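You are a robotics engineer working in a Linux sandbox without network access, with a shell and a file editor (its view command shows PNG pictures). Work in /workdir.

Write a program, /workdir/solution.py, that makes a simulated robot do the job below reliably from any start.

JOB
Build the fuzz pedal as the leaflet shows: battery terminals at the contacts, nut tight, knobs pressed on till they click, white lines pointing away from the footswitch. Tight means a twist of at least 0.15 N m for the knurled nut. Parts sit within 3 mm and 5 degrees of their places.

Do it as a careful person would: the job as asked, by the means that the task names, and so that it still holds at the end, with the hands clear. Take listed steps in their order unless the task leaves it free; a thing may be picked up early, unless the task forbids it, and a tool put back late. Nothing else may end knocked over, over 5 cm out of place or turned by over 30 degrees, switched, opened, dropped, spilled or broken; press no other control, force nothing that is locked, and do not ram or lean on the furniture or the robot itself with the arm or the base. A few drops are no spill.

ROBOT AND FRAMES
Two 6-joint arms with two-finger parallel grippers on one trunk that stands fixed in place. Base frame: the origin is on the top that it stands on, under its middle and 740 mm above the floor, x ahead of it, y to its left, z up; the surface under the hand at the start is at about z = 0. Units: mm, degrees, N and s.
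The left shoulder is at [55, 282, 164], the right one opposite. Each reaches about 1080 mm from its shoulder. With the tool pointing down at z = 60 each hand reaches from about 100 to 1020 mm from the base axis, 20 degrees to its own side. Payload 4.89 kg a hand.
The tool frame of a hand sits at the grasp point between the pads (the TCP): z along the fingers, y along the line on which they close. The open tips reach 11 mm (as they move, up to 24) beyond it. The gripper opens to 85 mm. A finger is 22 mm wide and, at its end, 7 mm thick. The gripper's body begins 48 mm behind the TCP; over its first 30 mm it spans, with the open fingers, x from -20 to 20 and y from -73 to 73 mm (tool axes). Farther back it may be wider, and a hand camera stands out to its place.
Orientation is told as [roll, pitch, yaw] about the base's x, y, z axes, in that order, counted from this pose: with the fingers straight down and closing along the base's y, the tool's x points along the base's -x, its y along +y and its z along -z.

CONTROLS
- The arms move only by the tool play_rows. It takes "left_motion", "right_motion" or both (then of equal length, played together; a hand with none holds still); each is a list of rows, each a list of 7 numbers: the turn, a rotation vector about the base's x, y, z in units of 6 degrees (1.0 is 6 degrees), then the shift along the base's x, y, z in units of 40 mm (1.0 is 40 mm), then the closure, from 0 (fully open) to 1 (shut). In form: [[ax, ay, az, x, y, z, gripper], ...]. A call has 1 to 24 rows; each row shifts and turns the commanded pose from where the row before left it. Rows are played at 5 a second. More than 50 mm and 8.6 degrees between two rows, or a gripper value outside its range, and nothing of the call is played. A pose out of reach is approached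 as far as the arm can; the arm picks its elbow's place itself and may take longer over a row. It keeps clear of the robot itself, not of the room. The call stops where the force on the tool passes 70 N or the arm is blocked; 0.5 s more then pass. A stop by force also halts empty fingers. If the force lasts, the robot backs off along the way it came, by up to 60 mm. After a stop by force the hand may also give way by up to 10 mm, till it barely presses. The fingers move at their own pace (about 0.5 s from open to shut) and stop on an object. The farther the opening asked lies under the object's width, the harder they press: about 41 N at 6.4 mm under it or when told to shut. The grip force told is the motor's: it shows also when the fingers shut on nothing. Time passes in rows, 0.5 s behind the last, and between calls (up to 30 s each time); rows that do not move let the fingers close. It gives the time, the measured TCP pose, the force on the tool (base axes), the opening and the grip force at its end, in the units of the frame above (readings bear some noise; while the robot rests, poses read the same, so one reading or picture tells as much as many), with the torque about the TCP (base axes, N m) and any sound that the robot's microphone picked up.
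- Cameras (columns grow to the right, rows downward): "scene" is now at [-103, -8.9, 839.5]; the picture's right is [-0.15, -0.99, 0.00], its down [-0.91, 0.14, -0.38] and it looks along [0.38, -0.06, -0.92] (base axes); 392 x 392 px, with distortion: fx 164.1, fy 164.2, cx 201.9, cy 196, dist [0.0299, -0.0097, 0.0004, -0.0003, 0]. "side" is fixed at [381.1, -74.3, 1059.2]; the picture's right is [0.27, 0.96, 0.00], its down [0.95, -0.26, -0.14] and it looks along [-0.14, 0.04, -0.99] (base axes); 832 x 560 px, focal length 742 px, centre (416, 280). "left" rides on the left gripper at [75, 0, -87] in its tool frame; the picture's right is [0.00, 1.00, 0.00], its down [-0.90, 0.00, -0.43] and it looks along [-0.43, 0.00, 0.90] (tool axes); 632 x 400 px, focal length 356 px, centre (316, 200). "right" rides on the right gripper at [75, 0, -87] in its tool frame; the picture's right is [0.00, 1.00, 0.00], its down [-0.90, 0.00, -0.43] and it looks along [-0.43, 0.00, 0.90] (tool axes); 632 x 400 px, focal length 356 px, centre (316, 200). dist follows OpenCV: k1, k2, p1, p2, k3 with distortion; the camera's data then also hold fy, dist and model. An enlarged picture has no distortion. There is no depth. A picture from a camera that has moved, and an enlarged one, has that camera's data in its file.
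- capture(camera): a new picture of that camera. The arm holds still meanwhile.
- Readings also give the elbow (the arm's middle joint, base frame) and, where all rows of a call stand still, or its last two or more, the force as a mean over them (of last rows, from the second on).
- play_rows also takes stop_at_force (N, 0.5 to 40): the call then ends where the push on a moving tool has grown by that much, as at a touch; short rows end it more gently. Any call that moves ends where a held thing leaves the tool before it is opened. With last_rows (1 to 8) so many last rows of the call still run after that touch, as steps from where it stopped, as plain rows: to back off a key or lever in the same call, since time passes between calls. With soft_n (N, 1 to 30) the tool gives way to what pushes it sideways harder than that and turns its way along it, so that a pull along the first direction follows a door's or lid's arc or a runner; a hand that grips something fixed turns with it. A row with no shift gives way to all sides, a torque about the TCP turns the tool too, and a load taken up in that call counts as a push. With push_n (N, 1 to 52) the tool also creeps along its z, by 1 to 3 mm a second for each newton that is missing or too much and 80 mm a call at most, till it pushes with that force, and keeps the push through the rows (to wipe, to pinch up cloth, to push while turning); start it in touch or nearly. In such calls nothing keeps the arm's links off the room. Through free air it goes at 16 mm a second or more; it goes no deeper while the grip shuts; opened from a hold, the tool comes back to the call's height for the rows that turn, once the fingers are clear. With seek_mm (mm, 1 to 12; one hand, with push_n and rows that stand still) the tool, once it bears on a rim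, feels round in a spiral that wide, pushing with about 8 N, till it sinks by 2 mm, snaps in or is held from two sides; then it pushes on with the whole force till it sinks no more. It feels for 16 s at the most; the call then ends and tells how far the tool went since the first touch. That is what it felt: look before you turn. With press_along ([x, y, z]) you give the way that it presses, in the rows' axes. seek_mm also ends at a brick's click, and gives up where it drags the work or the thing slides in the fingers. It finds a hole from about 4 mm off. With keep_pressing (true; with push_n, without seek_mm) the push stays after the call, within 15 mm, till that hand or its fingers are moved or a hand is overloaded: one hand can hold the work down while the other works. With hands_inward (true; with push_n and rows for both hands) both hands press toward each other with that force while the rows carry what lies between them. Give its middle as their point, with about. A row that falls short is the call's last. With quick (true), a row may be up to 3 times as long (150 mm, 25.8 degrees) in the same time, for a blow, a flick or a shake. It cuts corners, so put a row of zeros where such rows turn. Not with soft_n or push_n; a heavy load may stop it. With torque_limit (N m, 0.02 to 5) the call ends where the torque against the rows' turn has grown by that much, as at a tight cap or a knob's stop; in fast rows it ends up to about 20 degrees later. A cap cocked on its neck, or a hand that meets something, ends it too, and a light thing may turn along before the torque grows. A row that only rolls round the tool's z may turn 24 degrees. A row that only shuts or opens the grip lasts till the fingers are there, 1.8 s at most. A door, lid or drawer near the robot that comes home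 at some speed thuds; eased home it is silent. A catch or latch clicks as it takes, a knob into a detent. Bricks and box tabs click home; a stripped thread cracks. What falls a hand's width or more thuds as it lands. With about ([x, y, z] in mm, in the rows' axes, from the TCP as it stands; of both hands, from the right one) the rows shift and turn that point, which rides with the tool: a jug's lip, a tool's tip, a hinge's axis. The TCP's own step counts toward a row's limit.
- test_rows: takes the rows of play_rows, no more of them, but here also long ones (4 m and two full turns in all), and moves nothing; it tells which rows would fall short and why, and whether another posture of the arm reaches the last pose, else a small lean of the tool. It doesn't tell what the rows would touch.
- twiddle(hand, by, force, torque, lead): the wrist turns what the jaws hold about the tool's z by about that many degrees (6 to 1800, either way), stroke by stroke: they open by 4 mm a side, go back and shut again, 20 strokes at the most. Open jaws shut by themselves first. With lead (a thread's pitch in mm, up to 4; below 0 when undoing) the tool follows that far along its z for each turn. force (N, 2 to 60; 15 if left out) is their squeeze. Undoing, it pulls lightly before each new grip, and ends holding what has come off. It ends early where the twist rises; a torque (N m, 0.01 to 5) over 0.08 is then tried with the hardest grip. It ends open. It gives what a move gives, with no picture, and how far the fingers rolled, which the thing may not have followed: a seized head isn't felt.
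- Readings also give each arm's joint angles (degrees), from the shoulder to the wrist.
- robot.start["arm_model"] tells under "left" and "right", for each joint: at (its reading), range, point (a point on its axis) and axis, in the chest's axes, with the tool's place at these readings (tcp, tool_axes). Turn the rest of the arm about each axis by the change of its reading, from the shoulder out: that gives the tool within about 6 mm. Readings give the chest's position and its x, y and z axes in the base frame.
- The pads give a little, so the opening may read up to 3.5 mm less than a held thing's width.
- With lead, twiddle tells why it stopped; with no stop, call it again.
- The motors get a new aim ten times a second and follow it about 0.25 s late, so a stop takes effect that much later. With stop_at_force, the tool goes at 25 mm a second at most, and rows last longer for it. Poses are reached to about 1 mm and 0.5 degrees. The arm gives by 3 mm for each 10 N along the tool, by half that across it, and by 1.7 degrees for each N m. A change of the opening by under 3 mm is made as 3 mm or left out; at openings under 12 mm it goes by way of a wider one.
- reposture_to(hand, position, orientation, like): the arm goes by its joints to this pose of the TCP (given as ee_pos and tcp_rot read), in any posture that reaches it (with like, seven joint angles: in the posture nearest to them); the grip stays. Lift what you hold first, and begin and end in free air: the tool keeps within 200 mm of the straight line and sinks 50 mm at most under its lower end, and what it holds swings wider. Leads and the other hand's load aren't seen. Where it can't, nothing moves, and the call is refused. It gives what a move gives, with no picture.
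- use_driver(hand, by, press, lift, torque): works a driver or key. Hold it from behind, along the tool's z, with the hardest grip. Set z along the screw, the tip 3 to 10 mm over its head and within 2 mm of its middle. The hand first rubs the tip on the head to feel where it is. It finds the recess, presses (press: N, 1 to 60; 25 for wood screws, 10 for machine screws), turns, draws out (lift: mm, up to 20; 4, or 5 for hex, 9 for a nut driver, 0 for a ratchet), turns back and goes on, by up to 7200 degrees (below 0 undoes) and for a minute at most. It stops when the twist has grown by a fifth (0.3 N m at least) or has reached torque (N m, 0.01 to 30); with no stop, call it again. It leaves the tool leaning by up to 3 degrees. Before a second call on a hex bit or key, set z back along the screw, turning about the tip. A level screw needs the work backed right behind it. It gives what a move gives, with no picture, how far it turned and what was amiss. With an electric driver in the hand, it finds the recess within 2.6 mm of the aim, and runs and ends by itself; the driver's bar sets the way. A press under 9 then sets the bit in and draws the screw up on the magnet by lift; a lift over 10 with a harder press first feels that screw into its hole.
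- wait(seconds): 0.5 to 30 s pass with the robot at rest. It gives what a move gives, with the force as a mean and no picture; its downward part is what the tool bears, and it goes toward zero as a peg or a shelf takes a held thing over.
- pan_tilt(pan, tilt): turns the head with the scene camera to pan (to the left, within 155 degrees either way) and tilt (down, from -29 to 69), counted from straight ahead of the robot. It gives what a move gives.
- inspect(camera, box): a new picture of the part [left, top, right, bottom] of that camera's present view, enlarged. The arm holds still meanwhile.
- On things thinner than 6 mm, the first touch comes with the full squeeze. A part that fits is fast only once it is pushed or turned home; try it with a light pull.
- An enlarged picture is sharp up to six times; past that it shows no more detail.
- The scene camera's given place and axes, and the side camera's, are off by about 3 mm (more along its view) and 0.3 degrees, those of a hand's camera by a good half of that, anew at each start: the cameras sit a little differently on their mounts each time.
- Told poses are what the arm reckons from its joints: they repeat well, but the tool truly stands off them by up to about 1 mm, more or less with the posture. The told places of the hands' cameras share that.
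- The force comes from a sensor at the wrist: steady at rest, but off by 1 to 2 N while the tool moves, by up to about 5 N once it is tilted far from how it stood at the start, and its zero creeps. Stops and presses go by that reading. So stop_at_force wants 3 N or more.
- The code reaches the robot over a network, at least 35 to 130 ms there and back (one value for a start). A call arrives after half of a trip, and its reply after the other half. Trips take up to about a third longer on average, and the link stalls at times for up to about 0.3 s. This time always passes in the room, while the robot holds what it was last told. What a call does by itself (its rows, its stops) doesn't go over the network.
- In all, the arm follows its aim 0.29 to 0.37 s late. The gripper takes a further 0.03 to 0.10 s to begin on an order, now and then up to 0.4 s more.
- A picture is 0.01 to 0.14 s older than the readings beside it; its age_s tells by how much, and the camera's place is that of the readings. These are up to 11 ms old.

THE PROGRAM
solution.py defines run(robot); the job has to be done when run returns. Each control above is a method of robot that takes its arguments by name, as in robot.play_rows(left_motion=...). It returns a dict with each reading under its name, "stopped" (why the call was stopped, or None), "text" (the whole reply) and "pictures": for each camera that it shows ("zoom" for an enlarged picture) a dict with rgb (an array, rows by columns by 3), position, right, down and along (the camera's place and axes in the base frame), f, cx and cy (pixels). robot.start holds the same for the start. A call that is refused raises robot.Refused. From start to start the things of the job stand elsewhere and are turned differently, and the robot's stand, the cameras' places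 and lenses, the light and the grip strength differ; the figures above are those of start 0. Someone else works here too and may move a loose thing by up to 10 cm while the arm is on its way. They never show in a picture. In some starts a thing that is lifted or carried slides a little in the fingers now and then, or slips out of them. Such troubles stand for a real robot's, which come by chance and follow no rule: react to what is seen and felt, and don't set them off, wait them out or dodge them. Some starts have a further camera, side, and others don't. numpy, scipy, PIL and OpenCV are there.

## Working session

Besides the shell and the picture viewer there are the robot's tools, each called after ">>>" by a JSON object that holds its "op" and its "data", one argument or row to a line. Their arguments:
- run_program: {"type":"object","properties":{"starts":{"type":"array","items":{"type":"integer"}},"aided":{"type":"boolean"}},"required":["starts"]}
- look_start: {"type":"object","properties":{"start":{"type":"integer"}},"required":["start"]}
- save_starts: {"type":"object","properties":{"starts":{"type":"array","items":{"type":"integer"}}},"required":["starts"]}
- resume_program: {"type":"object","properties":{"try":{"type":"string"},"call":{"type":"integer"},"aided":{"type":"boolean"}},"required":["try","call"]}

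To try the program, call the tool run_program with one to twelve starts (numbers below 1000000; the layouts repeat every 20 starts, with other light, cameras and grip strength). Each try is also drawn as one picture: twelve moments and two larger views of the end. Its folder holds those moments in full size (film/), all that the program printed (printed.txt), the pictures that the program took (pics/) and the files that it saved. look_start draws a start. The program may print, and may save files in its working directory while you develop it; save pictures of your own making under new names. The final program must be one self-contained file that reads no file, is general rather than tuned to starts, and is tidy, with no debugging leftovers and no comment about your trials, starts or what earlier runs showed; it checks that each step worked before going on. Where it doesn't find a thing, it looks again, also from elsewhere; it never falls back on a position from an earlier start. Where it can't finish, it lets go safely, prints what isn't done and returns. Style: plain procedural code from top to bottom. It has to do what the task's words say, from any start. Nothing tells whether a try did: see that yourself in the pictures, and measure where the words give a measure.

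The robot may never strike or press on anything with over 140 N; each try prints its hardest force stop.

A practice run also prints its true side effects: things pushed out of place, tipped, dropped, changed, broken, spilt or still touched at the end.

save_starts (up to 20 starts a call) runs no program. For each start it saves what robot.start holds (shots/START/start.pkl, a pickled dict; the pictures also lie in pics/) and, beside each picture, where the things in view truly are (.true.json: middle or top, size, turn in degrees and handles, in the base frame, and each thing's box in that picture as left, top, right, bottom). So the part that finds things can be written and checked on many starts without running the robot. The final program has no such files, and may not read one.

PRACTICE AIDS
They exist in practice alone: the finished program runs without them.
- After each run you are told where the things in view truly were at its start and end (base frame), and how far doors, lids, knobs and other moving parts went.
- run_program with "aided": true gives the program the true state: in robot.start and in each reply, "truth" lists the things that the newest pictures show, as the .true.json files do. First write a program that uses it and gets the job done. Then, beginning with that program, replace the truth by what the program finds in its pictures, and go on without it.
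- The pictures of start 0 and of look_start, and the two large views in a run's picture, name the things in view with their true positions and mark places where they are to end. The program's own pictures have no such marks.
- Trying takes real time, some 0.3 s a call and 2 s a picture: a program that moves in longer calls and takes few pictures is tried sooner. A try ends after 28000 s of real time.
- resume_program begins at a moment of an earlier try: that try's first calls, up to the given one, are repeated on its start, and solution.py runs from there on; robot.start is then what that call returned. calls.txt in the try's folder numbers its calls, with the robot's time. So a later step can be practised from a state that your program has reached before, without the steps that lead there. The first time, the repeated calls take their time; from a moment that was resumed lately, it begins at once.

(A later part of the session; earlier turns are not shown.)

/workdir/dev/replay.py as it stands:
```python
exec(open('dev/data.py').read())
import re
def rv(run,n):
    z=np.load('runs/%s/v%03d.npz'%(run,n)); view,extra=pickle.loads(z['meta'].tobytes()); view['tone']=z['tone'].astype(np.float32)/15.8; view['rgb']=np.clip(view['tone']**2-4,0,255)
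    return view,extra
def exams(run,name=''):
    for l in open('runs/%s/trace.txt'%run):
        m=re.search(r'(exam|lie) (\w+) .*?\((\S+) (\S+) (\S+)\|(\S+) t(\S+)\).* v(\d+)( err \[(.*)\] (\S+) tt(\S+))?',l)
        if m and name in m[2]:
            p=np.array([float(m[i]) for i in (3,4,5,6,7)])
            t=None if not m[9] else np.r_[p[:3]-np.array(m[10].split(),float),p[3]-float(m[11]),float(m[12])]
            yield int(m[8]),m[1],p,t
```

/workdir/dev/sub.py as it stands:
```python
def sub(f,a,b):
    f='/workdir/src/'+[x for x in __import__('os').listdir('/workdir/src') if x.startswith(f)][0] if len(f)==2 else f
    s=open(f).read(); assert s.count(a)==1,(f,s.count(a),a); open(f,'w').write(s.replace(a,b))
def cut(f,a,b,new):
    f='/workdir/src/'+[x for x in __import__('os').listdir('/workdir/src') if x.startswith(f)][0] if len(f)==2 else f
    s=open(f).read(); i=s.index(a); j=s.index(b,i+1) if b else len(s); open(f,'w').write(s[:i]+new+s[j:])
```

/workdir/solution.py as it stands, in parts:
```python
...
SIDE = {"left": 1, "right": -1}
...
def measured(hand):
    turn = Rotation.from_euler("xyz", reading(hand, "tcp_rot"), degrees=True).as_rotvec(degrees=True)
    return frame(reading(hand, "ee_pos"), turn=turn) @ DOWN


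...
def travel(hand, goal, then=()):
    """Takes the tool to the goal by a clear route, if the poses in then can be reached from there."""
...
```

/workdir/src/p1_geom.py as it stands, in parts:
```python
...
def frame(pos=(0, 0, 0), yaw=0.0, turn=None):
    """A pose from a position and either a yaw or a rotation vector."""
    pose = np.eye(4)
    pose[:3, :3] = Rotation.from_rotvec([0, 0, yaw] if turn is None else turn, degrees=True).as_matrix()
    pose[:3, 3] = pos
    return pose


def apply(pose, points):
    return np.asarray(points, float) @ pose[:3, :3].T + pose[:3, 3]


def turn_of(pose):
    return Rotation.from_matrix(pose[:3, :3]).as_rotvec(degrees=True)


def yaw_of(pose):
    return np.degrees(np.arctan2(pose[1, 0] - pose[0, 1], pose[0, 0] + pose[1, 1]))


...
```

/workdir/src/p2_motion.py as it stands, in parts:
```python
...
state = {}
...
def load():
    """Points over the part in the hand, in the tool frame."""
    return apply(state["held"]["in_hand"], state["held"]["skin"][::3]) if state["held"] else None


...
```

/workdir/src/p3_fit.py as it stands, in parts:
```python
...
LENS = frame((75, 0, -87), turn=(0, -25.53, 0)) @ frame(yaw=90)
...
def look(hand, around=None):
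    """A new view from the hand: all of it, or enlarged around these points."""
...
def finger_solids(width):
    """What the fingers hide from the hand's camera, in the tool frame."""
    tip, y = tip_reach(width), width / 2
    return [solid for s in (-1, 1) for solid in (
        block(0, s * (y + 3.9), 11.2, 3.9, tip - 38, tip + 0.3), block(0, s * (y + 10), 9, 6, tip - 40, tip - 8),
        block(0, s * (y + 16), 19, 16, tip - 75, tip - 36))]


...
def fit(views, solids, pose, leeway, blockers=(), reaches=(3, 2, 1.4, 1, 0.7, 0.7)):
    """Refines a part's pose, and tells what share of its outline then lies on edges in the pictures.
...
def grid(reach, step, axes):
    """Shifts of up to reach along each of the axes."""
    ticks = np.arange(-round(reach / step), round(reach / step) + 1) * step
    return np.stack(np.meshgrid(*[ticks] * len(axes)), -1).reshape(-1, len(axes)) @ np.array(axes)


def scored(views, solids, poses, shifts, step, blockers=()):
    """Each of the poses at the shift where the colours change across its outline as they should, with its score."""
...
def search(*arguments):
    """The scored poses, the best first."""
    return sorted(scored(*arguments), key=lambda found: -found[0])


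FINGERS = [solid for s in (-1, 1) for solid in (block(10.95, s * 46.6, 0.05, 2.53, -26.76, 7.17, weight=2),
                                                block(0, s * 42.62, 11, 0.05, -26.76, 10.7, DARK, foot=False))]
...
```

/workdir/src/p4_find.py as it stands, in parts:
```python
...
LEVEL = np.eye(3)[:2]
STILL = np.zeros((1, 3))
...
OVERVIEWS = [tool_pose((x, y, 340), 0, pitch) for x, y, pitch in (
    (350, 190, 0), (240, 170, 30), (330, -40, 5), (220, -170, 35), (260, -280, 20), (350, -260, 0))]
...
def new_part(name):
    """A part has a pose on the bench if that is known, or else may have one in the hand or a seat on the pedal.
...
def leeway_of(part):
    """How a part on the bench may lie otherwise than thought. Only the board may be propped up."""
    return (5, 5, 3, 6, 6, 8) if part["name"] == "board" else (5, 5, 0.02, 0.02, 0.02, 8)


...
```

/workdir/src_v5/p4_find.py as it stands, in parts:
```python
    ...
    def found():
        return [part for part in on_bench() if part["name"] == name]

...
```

View /workdir/pics/m2.png

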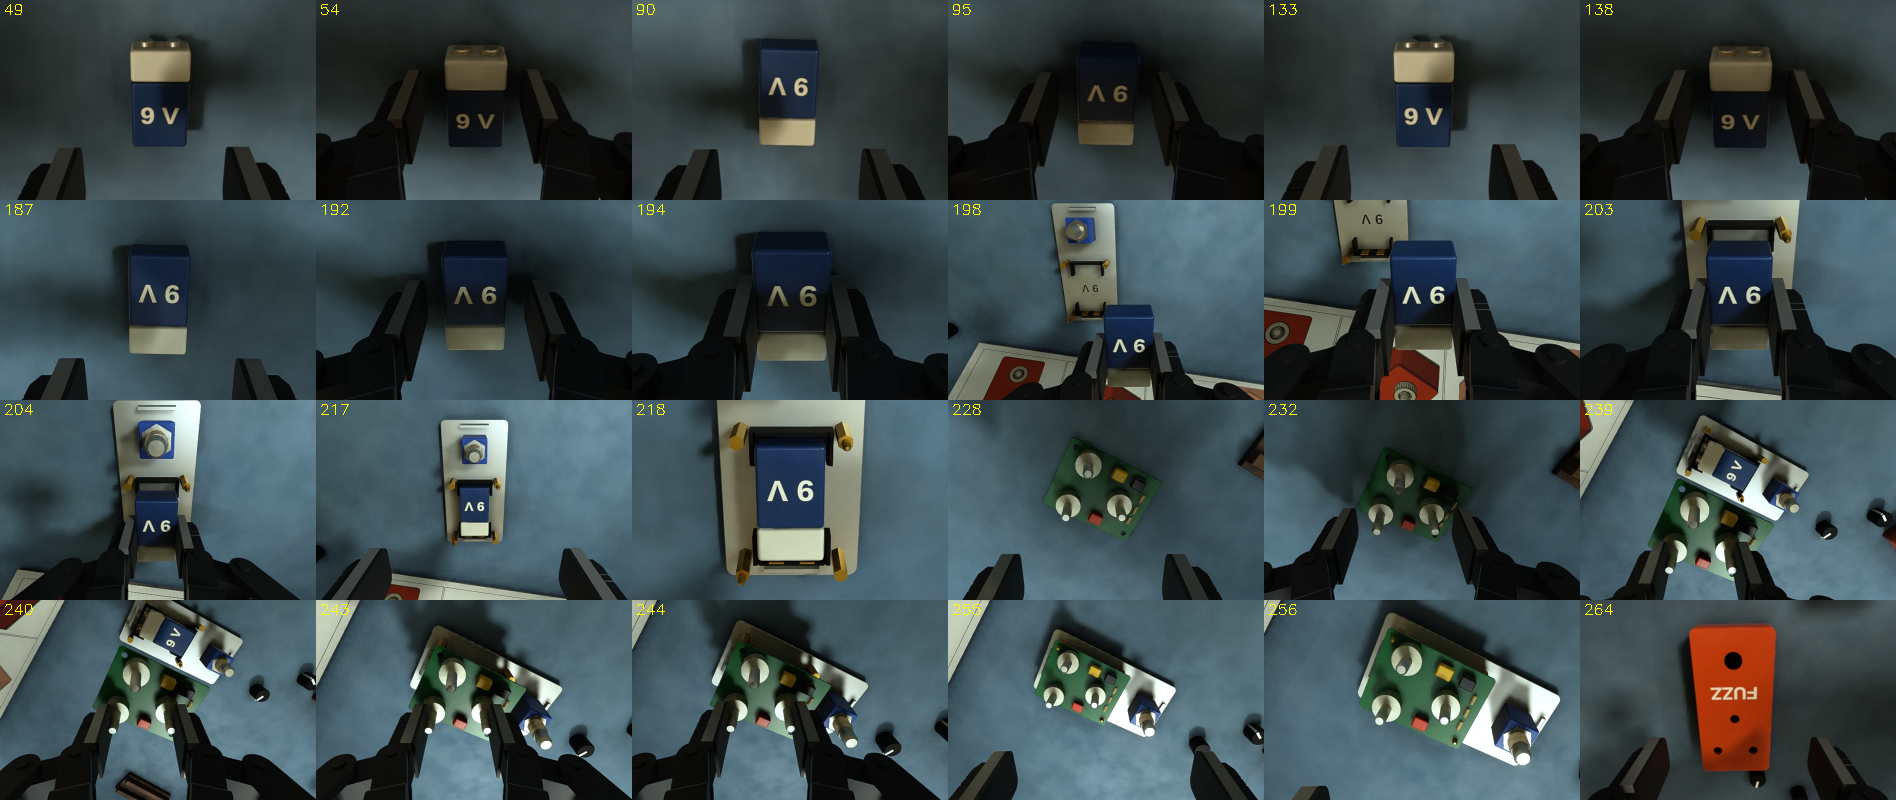

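```bash
cd /workdir; cat > dev/x203.py <<'E'
exec(open('dev/replay.py').read())
np.set_printoptions(precision=2,suppress=True,linewidth=170)
def pv(run,n,lens=LENS,width=85.2):
    f=glob.glob('runs/%s/pics/%03d_*.png'%(run,n))[0]; p=json.load(open(f[:-4]+'.json'))
    cam=np.eye(4); cam[:3,:3]=Rotation.from_matrix(np.c_[p['right'],p['down'],p['along']]).as_matrix(); cam[:3,3]=p['position']
    tool=cam@inv(LENS); rgb=np.array(Image.open(f).convert('RGB'))
    return dict(tool=tool,camera=tool@lens,own=[(finger_solids(width),tool)],f=p['f'],centre=np.array([p['cx'],p['cy']])-.5,size=np.array(rgb.shape[1::-1]),rgb=rgb,tone=cv2.GaussianBlur(np.sqrt(rgb.astype(np.float32)+4),(0,0),1.0))
def cal(run,a,b,show=False):
    views=[dict(pv(run,n),own=[]) for n in (a,b)]; tool=views[0]['tool']
    starts=scored(views,FINGERS,[tool@frame((0,0,z)) for z in range(-12,13)],grid(7,0.5,tool[:3,:2].T),0.7)
    fits=[fit(views,FINGERS,pose,(3,3,3,0.3,0.3,0.3),reaches=(1,0.7,0.5,0.4,0.3,0.3)) for _,pose in starts]
    if show:
        for (s,_),(p,sh) in zip(starts,fits): print('%.2f %.3f'%(s,sh),(inv(tool)@p)[:3,3],turn_of(inv(tool)@p))
    p,sh=max(fits,key=lambda f:f[1]); print(run,a,'%.3f'%sh,(inv(tool)@p)[:3,3],turn_of(inv(tool)@p)); return inv(p)@views[0]['camera']
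if __name__=='__main__':
    cal('052_start203',13,14,True); cal('053_start203',13,14); cal('052_start203',181,182)
E
python3 dev/x203.py; grep -i "calib" runs/053_start203/trace.txt | head; grep "exam" runs/053_start203/trace.txt | head -12 | cut -c1-140
```

```text
0.83 0.603 [  2.23  -0.02 -11.83] [ 0.01  0.01 -0.02]
0.85 0.512 [  1.94  -0.24 -10.88] [ 0.01  0.   -0.02]
0.84 0.852 [ 1.35 -0.7  -8.84] [ 0.02 -0.   -0.01]
0.82 0.600 [ 2.22 -0.04 -8.78] [ 0.01  0.02 -0.01]
0.78 0.528 [ 1.9  -0.31 -6.29] [ 0.04  0.02 -0.04]
0.76 0.555 [ 1.89 -0.32 -6.17] [ 0.03  0.02 -0.03]
0.75 0.634 [ 2.25 -0.03 -5.53] [ 0.02  0.02 -0.01]
0.74 0.546 [ 1.83 -0.36 -4.72] [ 0.03  0.02 -0.02]
0.72 0.541 [ 1.87 -0.34 -3.23] [ 0.03  0.02 -0.02]
0.70 0.616 [ 2.18 -0.1  -2.36] [ 0.02  0.03 -0.01]
0.69 0.538 [ 1.86 -0.34 -0.8 ] [ 0.03  0.02 -0.01]
0.66 0.546 [ 1.8  -0.39  0.81] [ 0.03  0.02 -0.  ]
0.64 0.550 [ 2.02 -0.21  0.98] [-0.02  0.05  0.05]
0.62 0.599 [ 1.75 -0.49  2.22] [ 0.1   0.02 -0.13]
0.61 0.973 [ 1.37 -0.77  2.96] [ 0.08  0.03 -0.1 ]
0.60 0.979 [ 1.35 -0.79  3.08] [ 0.13 -0.   -0.13]
0.57 0.495 [ 1.89 -0.36  4.09] [ 0.05  0.02 -0.03]
0.54 0.522 [ 2.11 -0.17  6.08] [-0.01  0.03  0.01]
0.52 0.534 [ 2.19 -0.13  6.1 ] [ 0.03 -0.   -0.04]
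0.51 0.476 [ 1.89 -0.37  7.12] [ 0.05  0.02 -0.06]
0.48 0.455 [ 1.99 -0.28  9.3 ] [0.   0.05 0.03]
0.46 0.493 [ 2.2  -0.11  9.17] [ 0.01 -0.01 -0.01]
0.44 0.459 [ 1.83 -0.38  9.75] [-0.    0.01 -0.  ]
0.40 0.711 [ 1.36 -0.77 10.68] [ 0.06 -0.01 -0.05]
0.39 0.353 [-7.25  5.89 12.09] [ 0.04 -0.01 -0.01]
052_start203 13 0.979 [ 1.35 -0.79  3.08] [ 0.13 -0.   -0.13]
053_start203 13 0.987 [ 0.98 -1.03  3.32] [ 0.08 -0.   -0.06]
052_start203 181 0.951 [ 2.73 -0.91 -2.06] [ 0.02 -0.01  0.02]
43   exam battery share 0.98 score 0.92 (157.9 99.6 -0.0|-51.9 t0.0) n180  moved 1.3 0.8  v016 err [-0.1 -0.6 -0.3] 0.1 tt0
47   exam battery share 0.88 score 0.72 (157.9 99.4 -0.0|-51.7 t0.0) n180  moved 0.2 0.2  v017 err [-0.2 -0.9 -0.3] 0.3 tt0
49   exam battery share 0.99 score 0.79 (158.2 98.6 -0.0|-52.6 t0.0) n130  moved 0.9 0.9  v018 err [-0.8 -0.7 -0.3] 0.4 tt0
53   exam chassis share 0.78 score 0.81 (414.6 -68.8 0.0|-79.0 t0.0) n704  moved 1.0 0.1  v019 err [-0.4 -0.8  0. ] 0.0 tt0
54   exam battery share 0.98 score 0.89 (396.4 -113.9 107.4|-79.5 t0.5) n133 held moved 0.6 0.7  v020 err [-0.5 -0.7  0.1] -0.5 tt0
57   exam battery share 1.00 score 0.71 (433.5 -64.8 26.0|-78.9 t0.5) n128 held moved 0.6 0.3  v021 err [-0.3 -0.6  0.8] 0.1 tt0
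58   exam chassis share 0.84 score 0.82 (414.6 -68.8 0.0|-79.0 t0.0) n412  moved 0.1 0.0  v022 err [-0.4 -0.8  0. ] -0.0 tt0
66   exam chassis share 0.78 score 0.83 (414.7 -68.5 0.0|-78.9 t0.0) n704  moved 0.3 0.1  v023 err [-0.3 -0.5  0. ] 0.1 tt0
67   exam battery share 0.98 score 0.90 (396.0 -113.4 103.8|-78.6 t3.0) n128 held moved 3.5 2.7  v024 err [-1.2 -0.4  0.6] -0.6 tt2
70   exam battery share 0.92 score 0.68 (434.2 -64.4 23.2|-78.8 t1.2) n128 held moved 2.1 0.9  v025 err [-0.8 -0.2  1. ] -0.8 tt1
71   exam chassis share 0.75 score 0.80 (414.9 -68.6 0.0|-79.1 t0.0) n423  moved 0.2 0.2  v026 err [-0.1 -0.6  0. ] -0.1 tt0
81   exam chassis share 0.74 score 0.80 (415.0 -68.6 0.0|-79.1 t0.0) n837  moved 0.1 0.0  v027 err [-0.  -0.6  0. ] -0.1 tt0
```

```bash
cd /workdir; cat > dev/x204.py <<'E'
exec(open('dev/x203.py').read().split("if __name__")[0])
run='052_start203'; lens=cal(run,13,14)
state.update(held=None,parts=[])
def exam(n,part,poses,leeway,shifts,width):
    view=pv(run,n,lens,width); solids=part['solids']; bl=[]
    best=search([view],solids,poses,shifts,1,bl)[0][1]; found=[]
    for start in [poses[0],best]:
        pose,share=fit([view],solids,start,leeway,bl,(2,1.4,1,0.7,0.7,0.7)); sc=search([view],solids,[pose],STILL,0.8,bl)[0][0]
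        print(n,part['name'],'share %.2f score %.2f'%(share,sc),pose[:3,3],'%.1f'%yaw_of(pose),'tool',view['tool'][:3,3],'mean rgb %.0f'%view['rgb'].mean()); found.append((share+sc,pose))
    return max(found,key=lambda f:f[0])[1]
b=new_part('battery'); p=frame((158,100,0),-52)
for n in (49,54,90,95,133,138): p=exam(n,b,[p@frame(yaw=y) for y in (0,-5,5,180)],leeway_of(b),grid(8,1,LEVEL),46.5)
s=new_part('shell'); p=frame((178,-135,0),-95)
for n in (264,298,331,365,396,429): p=exam(n,s,[p@frame(yaw=y) for y in (0,-5,5,180)],leeway_of(s),grid(8,1,LEVEL),78)
E
python3 dev/x204.py
```

```text
052_start203 13 0.979 [ 1.35 -0.79  3.08] [ 0.13 -0.   -0.13]
49 battery share 0.91 score 0.92 [156.48  99.17   0.  ] -51.8 tool [156.28 102.07  98.14] mean rgb 59
49 battery share 0.87 score 0.92 [156.47  99.18   0.  ] -51.7 tool [156.28 102.07  98.14] mean rgb 59
54 battery share 0.78 score 0.72 [155.97  98.78   0.  ] -51.5 tool [160.2  103.27  28.32] mean rgb 37
54 battery share 0.78 score 0.72 [155.97  98.77   0.  ] -51.5 tool [160.2  103.27  28.32] mean rgb 37
90 battery share 0.43 score 0.60 [157.09  99.03   0.  ] -52.1 tool [157.75 101.37  98.26] mean rgb 59
90 battery share 0.92 score 0.83 [158.31  99.86   0.  ] -51.5 tool [157.75 101.37  98.26] mean rgb 59
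95 battery share 0.66 score 0.66 [158.73 100.08   0.01] -51.8 tool [157.07  97.88  28.77] mean rgb 36
95 battery share 0.62 score 0.66 [158.6  100.28   0.01] -51.5 tool [157.07  97.88  28.77] mean rgb 36
133 battery share 0.55 score 0.62 [157.91 100.3    0.01] -52.2 tool [158.23 102.13  97.9 ] mean rgb 60
133 battery share 0.92 score 0.93 [156.43  99.36   0.01] -51.8 tool [158.23 102.13  97.9 ] mean rgb 60
138 battery share 0.77 score 0.71 [155.95  98.63   0.01] -51.5 tool [160.97 102.59  28.3 ] mean rgb 38
138 battery share 0.77 score 0.71 [155.95  98.63   0.01] -51.5 tool [160.97 102.59  28.3 ] mean rgb 38
264 shell share 0.53 score 0.94 [ 177.61 -135.91    0.  ] -94.7 tool [ 175.74 -132.52  102.52] mean rgb 60
264 shell share 0.52 score 0.94 [ 177.43 -136.03    0.  ] -94.7 tool [ 175.74 -132.52  102.52] mean rgb 60
298 shell share 0.49 score 0.94 [ 175.54 -135.71    0.01] -94.7 tool [ 174.29 -139.01  102.79] mean rgb 63
298 shell share 0.59 score 0.93 [ 175.04 -135.6     0.01] -94.5 tool [ 174.29 -139.01  102.79] mean rgb 63
331 shell share 0.46 score 0.94 [ 177.13 -135.96    0.01] -94.4 tool [ 173.96 -138.91  102.2 ] mean rgb 65
331 shell share 0.52 score 0.94 [ 177.5  -136.37    0.01] -94.5 tool [ 173.96 -138.91  102.2 ] mean rgb 65
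365 shell share 0.60 score 0.94 [ 175.49 -135.99    0.02] -94.5 tool [ 174.22 -139.33  101.98] mean rgb 64
365 shell share 0.59 score 0.93 [ 175.17 -135.9     0.01] -94.5 tool [ 174.22 -139.33  101.98] mean rgb 64
396 shell share 0.47 score 0.94 [ 176.82 -136.02    0.02] -94.6 tool [ 173.98 -139.72  102.09] mean rgb 63
396 shell share 0.55 score 0.94 [ 177.28 -135.9     0.02] -94.6 tool [ 173.98 -139.72  102.09] mean rgb 63
429 shell share 0.60 score 0.94 [ 175.46 -135.62    0.03] -94.6 tool [ 174.21 -138.82  102.13] mean rgb 63
429 shell share 0.62 score 0.94 [ 175.24 -135.58    0.02] -94.6 tool [ 174.21 -138.82  102.13] mean rgb 63
```

```bash
cd /workdir
cat > dev/cal4.py <<'E'
exec(open('dev/x203.py').read().split("if __name__")[0])
from multiprocessing import Pool
def pairs():
    out=[]
    for d in sorted(glob.glob('runs/04[5-9]_*')+glob.glob('runs/05[02-9]_*')+glob.glob('runs/06*')):
        fs=sorted(glob.glob(d+'/pics/*_zoom.json')); P={int(os.path.basename(f)[:3]):json.load(open(f)) for f in fs}
        if not P: continue
        n0=min(P); key=lambda p:(round(p['f']),round(p['cy']/3))
        for n in P:
            if n+1 in P and abs(P[n]['f']/P[n0]['f']-1)<0.04 and abs(P[n+1]['f']/P[n0]['f']-1)<0.04 and abs(P[n]['cy']-P[n0]['cy'])<60 and abs(P[n]['cx']+P[n+1]['cx']-632)<90 and abs(P[n]['cx']-P[n0]['cx'])<60: out.append((d[5:],n))
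    return out
def one(a):
    (run,n),fn,K=a; rng=np.random.default_rng(n); res=[]
    for k in range(K):
        views=[dict(pv(run,m),own=[]) for m in (n,n+1)]; tool=views[0]['tool']
        for v in views: v['tool']=tool@frame(rng.uniform(-.7,.7,3)*0+(np.random.default_rng(k).uniform(-1,1,3)))
        t=time.process_time(); p,sh=globals()[fn](views); res.append([sh,*(inv(tool)@p)[:3,3],time.process_time()-t])
    return np.array(res)
def test(fn,K=3,only=None):
    Q=[q for q in pairs() if only is None or only(q)]; cv2.setNumThreads(1)
    with Pool(2) as P: R=np.array(P.map(one,[(q,fn,K) for q in Q],1))
    pickle.dump((Q,R),open('dev/cal4_%s.pkl'%fn,'wb'))
    best=R[np.arange(len(R)),R[...,0].argmax(1)]
    print(fn,len(Q),'cpu %.1f'%R[...,4].mean(),'best share pct',np.percentile(best[:,0],[0,2,5,10,50]),'xyz sd',best[:,1:4].std(0),'min',best[:,1:4].min(0),'max',best[:,1:4].max(0))
    for q,r,b in zip(Q,R,best):
        if np.abs(r[:,1:4]-b[1:4]).max()>0.7 or b[0]<0.9: print(q,' | '.join('%.2f %.1f %.1f %.1f'%tuple(x[:4]) for x in r))
if __name__=='__main__': test('fingers_in')
E
export OMP_NUM_THREADS=1 OPENBLAS_NUM_THREADS=1; time python3 dev/cal4.py
```

```text
fingers_in 100 cpu 0.8 best share pct [0.92 0.92 0.94 0.94 0.97] xyz sd [1.31 0.97 1.93] min [-3.17 -2.32 -4.55] max [3.85 2.6  5.11]
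('045_start44', 10) 0.98 -1.1 -0.7 2.2 | 0.98 -1.1 -0.7 2.2 | 0.96 -1.1 -0.6 1.5
('047_start116', 52) 0.98 1.1 -0.0 -1.4 | 0.98 1.1 -0.0 -1.4 | 0.98 1.1 -0.0 -0.3
('050_start26', 13) 0.98 0.5 -1.2 0.4 | 0.98 0.5 -1.2 0.4 | 0.91 0.5 -1.2 -5.3
('050_start38', 13) 0.97 -0.6 1.7 2.0 | 0.89 -0.6 1.7 -6.1 | 0.97 -0.6 1.7 2.0
('053_start209', 13) 0.93 0.1 -1.2 -2.6 | 0.99 0.1 -1.1 -0.6 | 0.99 0.1 -1.1 -0.6
real	2m20.668s
user	4m19.183s
sys	0m1.650s
```

```bash
cd /workdir && ls && cat build.sh && md5sum solution.py dev/final_v9.py && grep -n "def " src/p3_fit.py
```

```text
__pycache__
build.sh
dev
pics
runs
shots
solution.py
src
src_v1
src_v2
src_v3
src_v4
src_v5
src_v6
src_v7
src_v8
src_v9
start0
#!/bin/bash
cd /workdir; cat src/p[1-9]*.py "$@" > solution.py; python3 -m py_compile solution.py && wc -l solution.py
3be3d5aeb532cfbffa30fb3e787cfa67  solution.py
3be3d5aeb532cfbffa30fb3e787cfa67  dev/final_v9.py
10:def view_from(hand, tool, picture):
19:def pixels(view, points):
24:def on_level(view, spots, height):
32:def in_picture(view, spots, margin=3):
36:def look(hand, around=None):
51:def brightness(view, points):
56:def finger_solids(width):
64:def hidden(points, eye, solids, margin=0.15):
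85:def contour(solid, eye):
112:def outline(view, solids, pose, blockers=()):
135:def bored(solid, hole):
140:def edge_offsets(view, points, across, reach):
159:def fit(views, solids, pose, leeway, blockers=(), reaches=(3, 2, 1.4, 1, 0.7, 0.7)):
184:def grid(reach, step, axes):
190:def scored(views, solids, poses, shifts, step, blockers=()):
212:def search(*arguments):
221:def fingers_in(views):
229:def calibrate(hand):
```

```bash
cd /workdir && cat dev/cal4.py && cat dev/x203.py && cat dev/sub.py
```

```text
exec(open('dev/x203.py').read().split("if __name__")[0])
from multiprocessing import Pool
def pairs():
    out=[]
    for d in sorted(glob.glob('runs/04[5-9]_*')+glob.glob('runs/05[02-9]_*')+glob.glob('runs/06*')):
        fs=sorted(glob.glob(d+'/pics/*_zoom.json')); P={int(os.path.basename(f)[:3]):json.load(open(f)) for f in fs}
        if not P: continue
        n0=min(P); key=lambda p:(round(p['f']),round(p['cy']/3))
        for n in P:
            if n+1 in P and abs(P[n]['f']/P[n0]['f']-1)<0.04 and abs(P[n+1]['f']/P[n0]['f']-1)<0.04 and abs(P[n]['cy']-P[n0]['cy'])<60 and abs(P[n]['cx']+P[n+1]['cx']-632)<90 and abs(P[n]['cx']-P[n0]['cx'])<60: out.append((d[5:],n))
    return out
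def one(a):
    (run,n),fn,K=a; rng=np.random.default_rng(n); res=[]
    for k in range(K):
        views=[dict(pv(run,m),own=[]) for m in (n,n+1)]; tool=views[0]['tool']
        for v in views: v['tool']=tool@frame(rng.uniform(-.7,.7,3)*0+(np.random.default_rng(k).uniform(-1,1,3)))
        t=time.process_time(); p,sh=globals()[fn](views); res.append([sh,*(inv(tool)@p)[:3,3],time.process_time()-t])
    return np.array(res)
def test(fn,K=3,only=None):
    Q=[q for q in pairs() if only is None or only(q)]; cv2.setNumThreads(1)
    with Pool(2) as P: R=np.array(P.map(one,[(q,fn,K) for q in Q],1))
    pickle.dump((Q,R),open('dev/cal4_%s.pkl'%fn,'wb'))
    best=R[np.arange(len(R)),R[...,0].argmax(1)]
    print(fn,len(Q),'cpu %.1f'%R[...,4].mean(),'best share pct',np.percentile(best[:,0],[0,2,5,10,50]),'xyz sd',best[:,1:4].std(0),'min',best[:,1:4].min(0),'max',best[:,1:4].max(0))
    for q,r,b in zip(Q,R,best):
        if np.abs(r[:,1:4]-b[1:4]).max()>0.7 or b[0]<0.9: print(q,' | '.join('%.2f %.1f %.1f %.1f'%tuple(x[:4]) for x in r))
if __name__=='__main__': test('fingers_in')
exec(open('dev/replay.py').read())
np.set_printoptions(precision=2,suppress=True,linewidth=170)
def pv(run,n,lens=LENS,width=85.2):
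    f=glob.glob('runs/%s/pics/%03d_*.png'%(run,n))[0]; p=json.load(open(f[:-4]+'.json'))
    cam=np.eye(4); cam[:3,:3]=Rotation.from_matrix(np.c_[p['right'],p['down'],p['along']]).as_matrix(); cam[:3,3]=p['position']
    tool=cam@inv(LENS); rgb=np.array(Image.open(f).convert('RGB'))
    return dict(tool=tool,camera=tool@lens,own=[(finger_solids(width),tool)],f=p['f'],centre=np.array([p['cx'],p['cy']])-.5,size=np.array(rgb.shape[1::-1]),rgb=rgb,tone=cv2.GaussianBlur(np.sqrt(rgb.astype(np.float32)+4),(0,0),1.0))
def cal(run,a,b,show=False):
    views=[dict(pv(run,n),own=[]) for n in (a,b)]; tool=views[0]['tool']
    starts=scored(views,FINGERS,[tool@frame((0,0,z)) for z in range(-12,13)],grid(7,0.5,tool[:3,:2].T),0.7)
    fits=[fit(views,FINGERS,pose,(3,3,3,0.3,0.3,0.3),reaches=(1,0.7,0.5,0.4,0.3,0.3)) for _,pose in starts]
    if show:
        for (s,_),(p,sh) in zip(starts,fits): print('%.2f %.3f'%(s,sh),(inv(tool)@p)[:3,3],turn_of(inv(tool)@p))
    p,sh=max(fits,key=lambda f:f[1]); print(run,a,'%.3f'%sh,(inv(tool)@p)[:3,3],turn_of(inv(tool)@p)); return inv(p)@views[0]['camera']
if __name__=='__main__':
    cal('052_start203',13,14,True); cal('053_start203',13,14); cal('052_start203',181,182)
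def sub(f,a,b):
    f='/workdir/src/'+[x for x in __import__('os').listdir('/workdir/src') if x.startswith(f)][0] if len(f)==2 else f
    s=open(f).read(); assert s.count(a)==1,(f,s.count(a),a); open(f,'w').write(s.replace(a,b))
def cut(f,a,b,new):
    f='/workdir/src/'+[x for x in __import__('os').listdir('/workdir/src') if x.startswith(f)][0] if len(f)==2 else f
    s=open(f).read(); i=s.index(a); j=s.index(b,i+1) if b else len(s); open(f,'w').write(s[:i]+new+s[j:])
```

```bash
cd /workdir && sed -n 130,275p src/p3_fit.py && grep -n "calibrate" src/*.py
```

```text
        if others is not solids:
            shown &= ~hidden(apply(inv(place), points), apply(inv(place), eye), others, 0.5)
    return points[shown], rows[shown, 3:6] @ pose[:3, :3].T, rows[shown, 6], rows[shown, 7:]


def bored(solid, hole):
    """Whether the hole opens in the top of that solid."""
    return abs(solid["mid"][2] + solid["half"][2] - hole["mid"][2] - hole["half"][2]) < 0.1


def edge_offsets(view, points, across, reach):
    """How far across the outline the picture's best edge lies at each point, and how strong it is."""
    spots = pixels(view, points)
    ways = apply(inv(view["camera"]), points + across)[:, :2] - apply(inv(view["camera"]), points)[:, :2]
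    ways /= norm(ways, axis=1, keepdims=True)
    scale = ((pixels(view, points + 0.1 * across) - spots) * ways).sum(1) * 10
    span = int(np.clip(reach * np.median(scale), 2, 60)) + 2
    steps = np.arange(-span, span + 1.0)
    lines = (spots[:, None] + steps[:, None] * ways[:, None]).astype(np.float32)
    profile = cv2.remap(view["tone"], lines[..., 0], lines[..., 1], cv2.INTER_LINEAR, borderMode=cv2.BORDER_REPLICATE)
    slope = norm(profile[:, 2:] - profile[:, :-2], axis=2) / 2
    peaks = (slope[:, 1:-1] >= slope[:, :-2]) & (slope[:, 1:-1] > slope[:, 2:])
    merit = np.sqrt(slope[:, 1:-1]) * peaks * np.exp(-(steps[2:-2] / span) ** 2)
    best = merit.argmax(1)
    a, b, c = (slope[np.arange(len(points)), best + i] for i in range(3))
    offsets = steps[best + 2] + np.clip(0.5 * (a - c) / np.minimum(a - 2 * b + c, -1e-6), -0.5, 0.5)
    return offsets / scale, b * (merit.max(1) > 0)


def fit(views, solids, pose, leeway, blockers=(), reaches=(3, 2, 1.4, 1, 0.7, 0.7)):
    """Refines a part's pose, and tells what share of its outline then lies on edges in the pictures.

    leeway is how far off the given pose may be, along and about the base's axes.
    """
    first, hold, share = pose, 1 / np.square(leeway), 0.0
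    for reach in reaches:
        rows = []
        for view in views:
            points, across, weight, _ = outline(view, solids, pose, blockers)
            if len(points):
                offsets, strength = edge_offsets(view, points, across, reach)
                rows.append(np.c_[across, np.radians(np.cross(points - pose[:3, 3], across)), offsets, weight, strength])
        if sum(map(len, rows)) < 12:
            return pose, 0.0
        rows = np.vstack(rows)
        slopes, (offsets, weight, strength) = rows[:, :6], rows[:, 6:].T
        trust = 4 * weight * np.clip(strength / 0.4, 0, 1) / (1 + (4 * offsets / reach) ** 2)
        drift = np.r_[pose[:3, 3] - first[:3, 3], turn_of(pose @ inv(first))]
        step = np.linalg.solve(slopes.T @ (slopes * trust[:, None]) + np.diag(hold), slopes.T @ (trust * offsets) - hold * drift)
        pose = frame(pose[:3, 3] + step[:3], turn=step[3:]) @ frame(turn=turn_of(pose))
        share = np.average(np.clip(strength / 0.25, 0, 1) * (np.abs(offsets - slopes @ step) < 0.4), weights=weight)
    return pose, share


def grid(reach, step, axes):
    """Shifts of up to reach along each of the axes."""
    ticks = np.arange(-round(reach / step), round(reach / step) + 1) * step
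    return np.stack(np.meshgrid(*[ticks] * len(axes)), -1).reshape(-1, len(axes)) @ np.array(axes)


def scored(views, solids, poses, shifts, step, blockers=()):
    """Each of the poses at the shift where the colours change across its outline as they should, with its score."""
    sums, totals = np.zeros((len(poses), len(shifts))), np.full(len(poses), 10.0)
    for view in views:
        depth = apply(inv(view["camera"]), poses[0][:3, 3])[2]
        tone = cv2.GaussianBlur(view["tone"], (0, 0), np.clip(0.5 * step * view["f"] / max(depth, 50), 0.5, 12))
        moves = (shifts @ view["camera"][:3, :3]).astype(np.float32)[:, None]
        for i, pose in enumerate(poses):
            points, across, weight, tint = outline(view, solids, pose, blockers)
            if len(points) == 0:
                continue
            few = slice(None, None, len(points) // 200 + 1)
            sides = []
            for side in (-step, step):
                seen = apply(inv(view["camera"]), points + side * across)[few].astype(np.float32) + moves
                spots = (seen[..., :2] * (view["f"] / seen[..., 2:]) + view["centre"]).astype(np.float32)
                sides.append(cv2.remap(tone, spots, None, cv2.INTER_LINEAR, borderMode=cv2.BORDER_REPLICATE))
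            sums[i] += np.clip(np.einsum("spc,pc->sp", sides[0] - sides[1], tint[few]) / 1.5, -1, 1) @ weight[few]
            totals[i] += weight[few].sum()
    return [(row.max() / total, frame(shifts[row.argmax()]) @ pose) for row, total, pose in zip(sums, totals, poses)]


def search(*arguments):
    """The scored poses, the best first."""
    return sorted(scored(*arguments), key=lambda found: -found[0])


FINGERS = [solid for s in (-1, 1) for solid in (block(10.95, s * 46.6, 0.05, 2.53, -26.76, 7.17, weight=2),
                                                block(0, s * 42.62, 11, 0.05, -26.76, 10.7, DARK, foot=False))]


def fingers_in(views):
    """The tool's pose as these views of the open fingers show it, and the share of their outline that agrees."""
    tool = views[0]["tool"]
    starts = scored(views, FINGERS, [tool @ frame((0, 0, z)) for z in range(-12, 13)], grid(7, 0.5, tool[:3, :2].T), 0.7)
    return max((fit(views, FINGERS, pose, (3, 3, 3, 0.3, 0.3, 0.3), reaches=(1, 0.7, 0.5, 0.4, 0.3, 0.3)) for _, pose in starts),
               key=lambda fitted: fitted[1])


def calibrate(hand):
    """Finds how the camera truly sits on the hand, from its pictures of the open fingers."""
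    tool = measured(hand)
    views = [dict(look(hand, apply(tool, [(18, s * 56, -30), (-16, s * 38, 15), (16, s * 48, 15)])), own=[]) for s in (-1, 1)]
    found, share = fingers_in(views)
    if share > 0.8:
        state["lens"][hand] = inv(found) @ views[0]["camera"]
    return share > 0.8
src/p3_fit.py:229:def calibrate(hand):
src/p4_find.py:44:    """Makes that hand the working one: the other is folded away, and its camera is calibrated once."""
src/p4_find.py:52:        return any(travel(hand, tool) and calibrate(hand) for tool in OVERVIEWS[::SIDE[hand]])
```

```bash
cd /workdir && sed -n 36,60p src/p4_find.py && cat > dev/cal5.py <<'EOF'
exec(open('dev/cal4.py').read().split("if __name__=='__main__': test")[0])
def fin2(views):
    tool = views[0]["tool"]
    def best(poses):
        return max((fit(views, FINGERS, pose, (3, 3, 3, 0.3, 0.3, 0.3), reaches=(1, 0.7, 0.5, 0.4, 0.3, 0.3)) for pose in poses), key=lambda fitted: fitted[1])
    rises = [frame((0, 0, z)) for z in range(-9, 10)]
    starts = scored(views, FINGERS, [tool @ rise for rise in rises], grid(7, 0.5, tool[:3, :2].T), 0.7)
    first = best(pose for _, pose in starts)
    x, y, _ = apply(inv(tool), first[0][:3, 3])
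    return best([first[0]] + [tool @ frame((x, y, z)) for z in np.arange(-9, 9.1, 0.5)])
def fin3(views):
    tool = views[0]["tool"]
    def best(poses):
        return max((fit(views, FINGERS, pose, (3, 3, 3, 0.3, 0.3, 0.3), reaches=(1, 0.7, 0.5, 0.4, 0.3, 0.3)) for pose in poses), key=lambda fitted: fitted[1])
    rises = [frame((0, 0, z)) for z in np.arange(-9, 9.1, 0.5)]
    starts = scored(views, FINGERS, [tool @ rise for rise in rises], grid(6, 0.5, tool[:3, :2].T), 0.7)
    return best(pose for _, pose in starts)
if __name__=='__main__':
    import sys
    for f in sys.argv[1:]: test(f)
EOF
OMP_NUM_THREADS=1 timeout 570 python3 dev/cal5.py fin2
```

```text
OVERVIEWS = [tool_pose((x, y, 340), 0, pitch) for x, y, pitch in (
    (350, 190, 0), (240, 170, 30), (330, -40, 5), (220, -170, 35), (260, -280, 20), (350, -260, 0))]
CLOSER_VIEWS = [tool_pose((x, y, 230), 0, pitch) for x, y, pitch in (
    (350, -340, 0), (260, -250, 35), (350, -110, 0), (220, -90, 35),
    (220, 110, 35), (350, 110, 0), (350, 300, 0), (280, 260, 35))]


def work_with(hand):
    """Makes that hand the working one: the other is folded away, and its camera is calibrated once."""
    if hand != state["hand"]:
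        set_width(state["hand"], OPEN)
        if not park(state["hand"]):
            return False
        state["hand"] = hand
    if state["lens"][hand] is LENS:
        set_width(hand, OPEN)
        return any(travel(hand, tool) and calibrate(hand) for tool in OVERVIEWS[::SIDE[hand]])
    return True


def new_part(name):
    """A part has a pose on the bench if that is known, or else may have one in the hand or a seat on the pedal.

    Once it has been handled, left_at is where a hand last had it.
    """
fin2 100 cpu 1.3 best share pct [0.92 0.92 0.94 0.94 0.97] xyz sd [1.31 0.97 1.92] min [-3.18 -2.32 -4.54] max [3.85 2.61 5.1 ]
```

```bash
cd /workdir && python3 - <<'EOF'
exec(open('dev/sub.py').read())
cut('p3','def fingers_in(views):',None,'''def best_fingers(views, poses):
    """The fit of the open fingers that agrees best with the views, of those that begin at these poses."""
    fits = [fit(views, FINGERS, pose, (3, 3, 3, 0.3, 0.3, 0.3), reaches=(1, 0.7, 0.5, 0.4, 0.3, 0.3)) for pose in poses]
    return max(fits, key=lambda fitted: fitted[1])


def fingers_in(views):
    """The tool's pose as these views of the open fingers show it, and the share of their outline that agrees.

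    Their long edges give the place across the tool; from there, each place along the tool is tried again.
    """
    tool = views[0]["tool"]
    starts = scored(views, FINGERS, [tool @ frame((0, 0, z)) for z in range(-9, 10)], grid(7, 0.5, tool[:3, :2].T), 0.7)
    first, _ = best_fingers(views, [pose for _, pose in starts])
    x, y, _ = apply(inv(tool), first[:3, 3])
    return best_fingers(views, [first] + [tool @ frame((x, y, z)) for z in np.arange(-9, 9.1, 0.5)])


def calibrate(hand, enough):
    """Finds how the camera truly sits on the hand, from its pictures of the open fingers, if enough of their outline agrees."""
    tool = measured(hand)
    views = [dict(look(hand, apply(tool, [(18, s * 56, -30), (-16, s * 38, 15), (16, s * 48, 15)])), own=[]) for s in (-1, 1)]
    found, share = fingers_in(views)
    if share > enough:
        state["lens"][hand] = inv(found) @ views[0]["camera"]
    return share > enough
''')
sub('p4','''        return any(travel(hand, tool) and calibrate(hand) for tool in OVERVIEWS[::SIDE[hand]])''',
'''        return any(travel(hand, tool) and calibrate(hand, enough) for enough in (0.9, 0.8) for tool in OVERVIEWS[::SIDE[hand]])''')
EOF
diff src/p3_fit.py src_v9/p3_fit.py; tail -c 300 src_v9/p3_fit.py | cat -A | tail -5; head -3 src/p4_find.py | cat -A; grep -n "calibrate" dev/trace.py dev/drop.py dev/resume.py; ./build.sh; awk 'length>130' solution.py; head -20 dev/replay.py
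```

```text
221,226d220
< def best_fingers(views, poses):
<     """The fit of the open fingers that agrees best with the views, of those that begin at these poses."""
<     fits = [fit(views, FINGERS, pose, (3, 3, 3, 0.3, 0.3, 0.3), reaches=(1, 0.7, 0.5, 0.4, 0.3, 0.3)) for pose in poses]
<     return max(fits, key=lambda fitted: fitted[1])
< 
< 
228,231c222
<     """The tool's pose as these views of the open fingers show it, and the share of their outline that agrees.
< 
<     Their long edges give the place across the tool; from there, each place along the tool is tried again.
<     """
---
>     """The tool's pose as these views of the open fingers show it, and the share of their outline that agrees."""
233,236c224,226
<     starts = scored(views, FINGERS, [tool @ frame((0, 0, z)) for z in range(-9, 10)], grid(7, 0.5, tool[:3, :2].T), 0.7)
<     first, _ = best_fingers(views, [pose for _, pose in starts])
<     x, y, _ = apply(inv(tool), first[:3, 3])
<     return best_fingers(views, [first] + [tool @ frame((x, y, z)) for z in np.arange(-9, 9.1, 0.5)])
---
>     starts = scored(views, FINGERS, [tool @ frame((0, 0, z)) for z in range(-12, 13)], grid(7, 0.5, tool[:3, :2].T), 0.7)
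>     return max((fit(views, FINGERS, pose, (3, 3, 3, 0.3, 0.3, 0.3), reaches=(1, 0.7, 0.5, 0.4, 0.3, 0.3)) for _, pose in starts),
>                key=lambda fitted: fitted[1])
239,240c229,230
< def calibrate(hand, enough):
<     """Finds how the camera truly sits on the hand, from its pictures of the open fingers, if enough of their outline agrees."""
---
> def calibrate(hand):
>     """Finds how the camera truly sits on the hand, from its pictures of the open fingers."""
244c234
<     if share > enough:
---
>     if share > 0.8:
246c236
<     return share > enough
---
>     return share > 0.8
    views = [dict(look(hand, apply(tool, [(18, s * 56, -30), (-16, s * 38, 15), (16, s * 48, 15)])), own=[]) for s in (-1, 1)]$
    found, share = fingers_in(views)$
    if share > 0.8:$
        state["lens"][hand] = inv(found) @ views[0]["camera"]$
    return share > 0.8$
$
$
# ---------------------------------------------------------------------------------------------$
dev/trace.py:82:for n in 'travel park calibrate check_hold work_with in_reach over_nut run_down see_pedal'.split(): traced(n,True)
1646 solution.py
exec(open('dev/data.py').read())
import re
def rv(run,n):
    z=np.load('runs/%s/v%03d.npz'%(run,n)); view,extra=pickle.loads(z['meta'].tobytes()); view['tone']=z['tone'].astype(np.float32)/15.8; view['rgb']=np.clip(view['tone']**2-4,0,255)
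    return view,extra
def exams(run,name=''):
    for l in open('runs/%s/trace.txt'%run):
        m=re.search(r'(exam|lie) (\w+) .*?\((\S+) (\S+) (\S+)\|(\S+) t(\S+)\).* v(\d+)( err \[(.*)\] (\S+) tt(\S+))?',l)
        if m and name in m[2]:
            p=np.array([float(m[i]) for i in (3,4,5,6,7)])
            t=None if not m[9] else np.r_[p[:3]-np.array(m[10].split(),float),p[3]-float(m[11]),float(m[12])]
            yield int(m[8]),m[1],p,t
```

```bash
cd /workdir && cat > dev/cal6.py <<'EOF'
exec(open('dev/cal4.py').read().split("if __name__=='__main__': test")[0])
if __name__=='__main__': test('fingers_in',7)
EOF
OMP_NUM_THREADS=1 timeout 575 python3 dev/cal6.py; cp -r src src_v10; cp solution.py dev/final_v10.py; md5sum solution.py
```

```text
fingers_in 100 cpu 1.3 best share pct [0.92 0.92 0.94 0.94 0.97] xyz sd [1.31 0.98 1.91] min [-3.18 -2.38 -4.54] max [3.85 2.61 5.1 ]
('050_start27', 100) 0.97 -1.3 -2.3 4.3 | 0.96 -1.3 -2.3 4.3 | 0.96 -1.3 -2.3 4.3 | 0.97 -1.3 -2.4 3.4 | 0.97 -1.3 -2.4 3.5 | 0.97 -1.3 -2.3 4.3 | 0.96 -1.3 -2.3 4.3
54d55e563057a094a2d85d9db077ab06  solution.py
```

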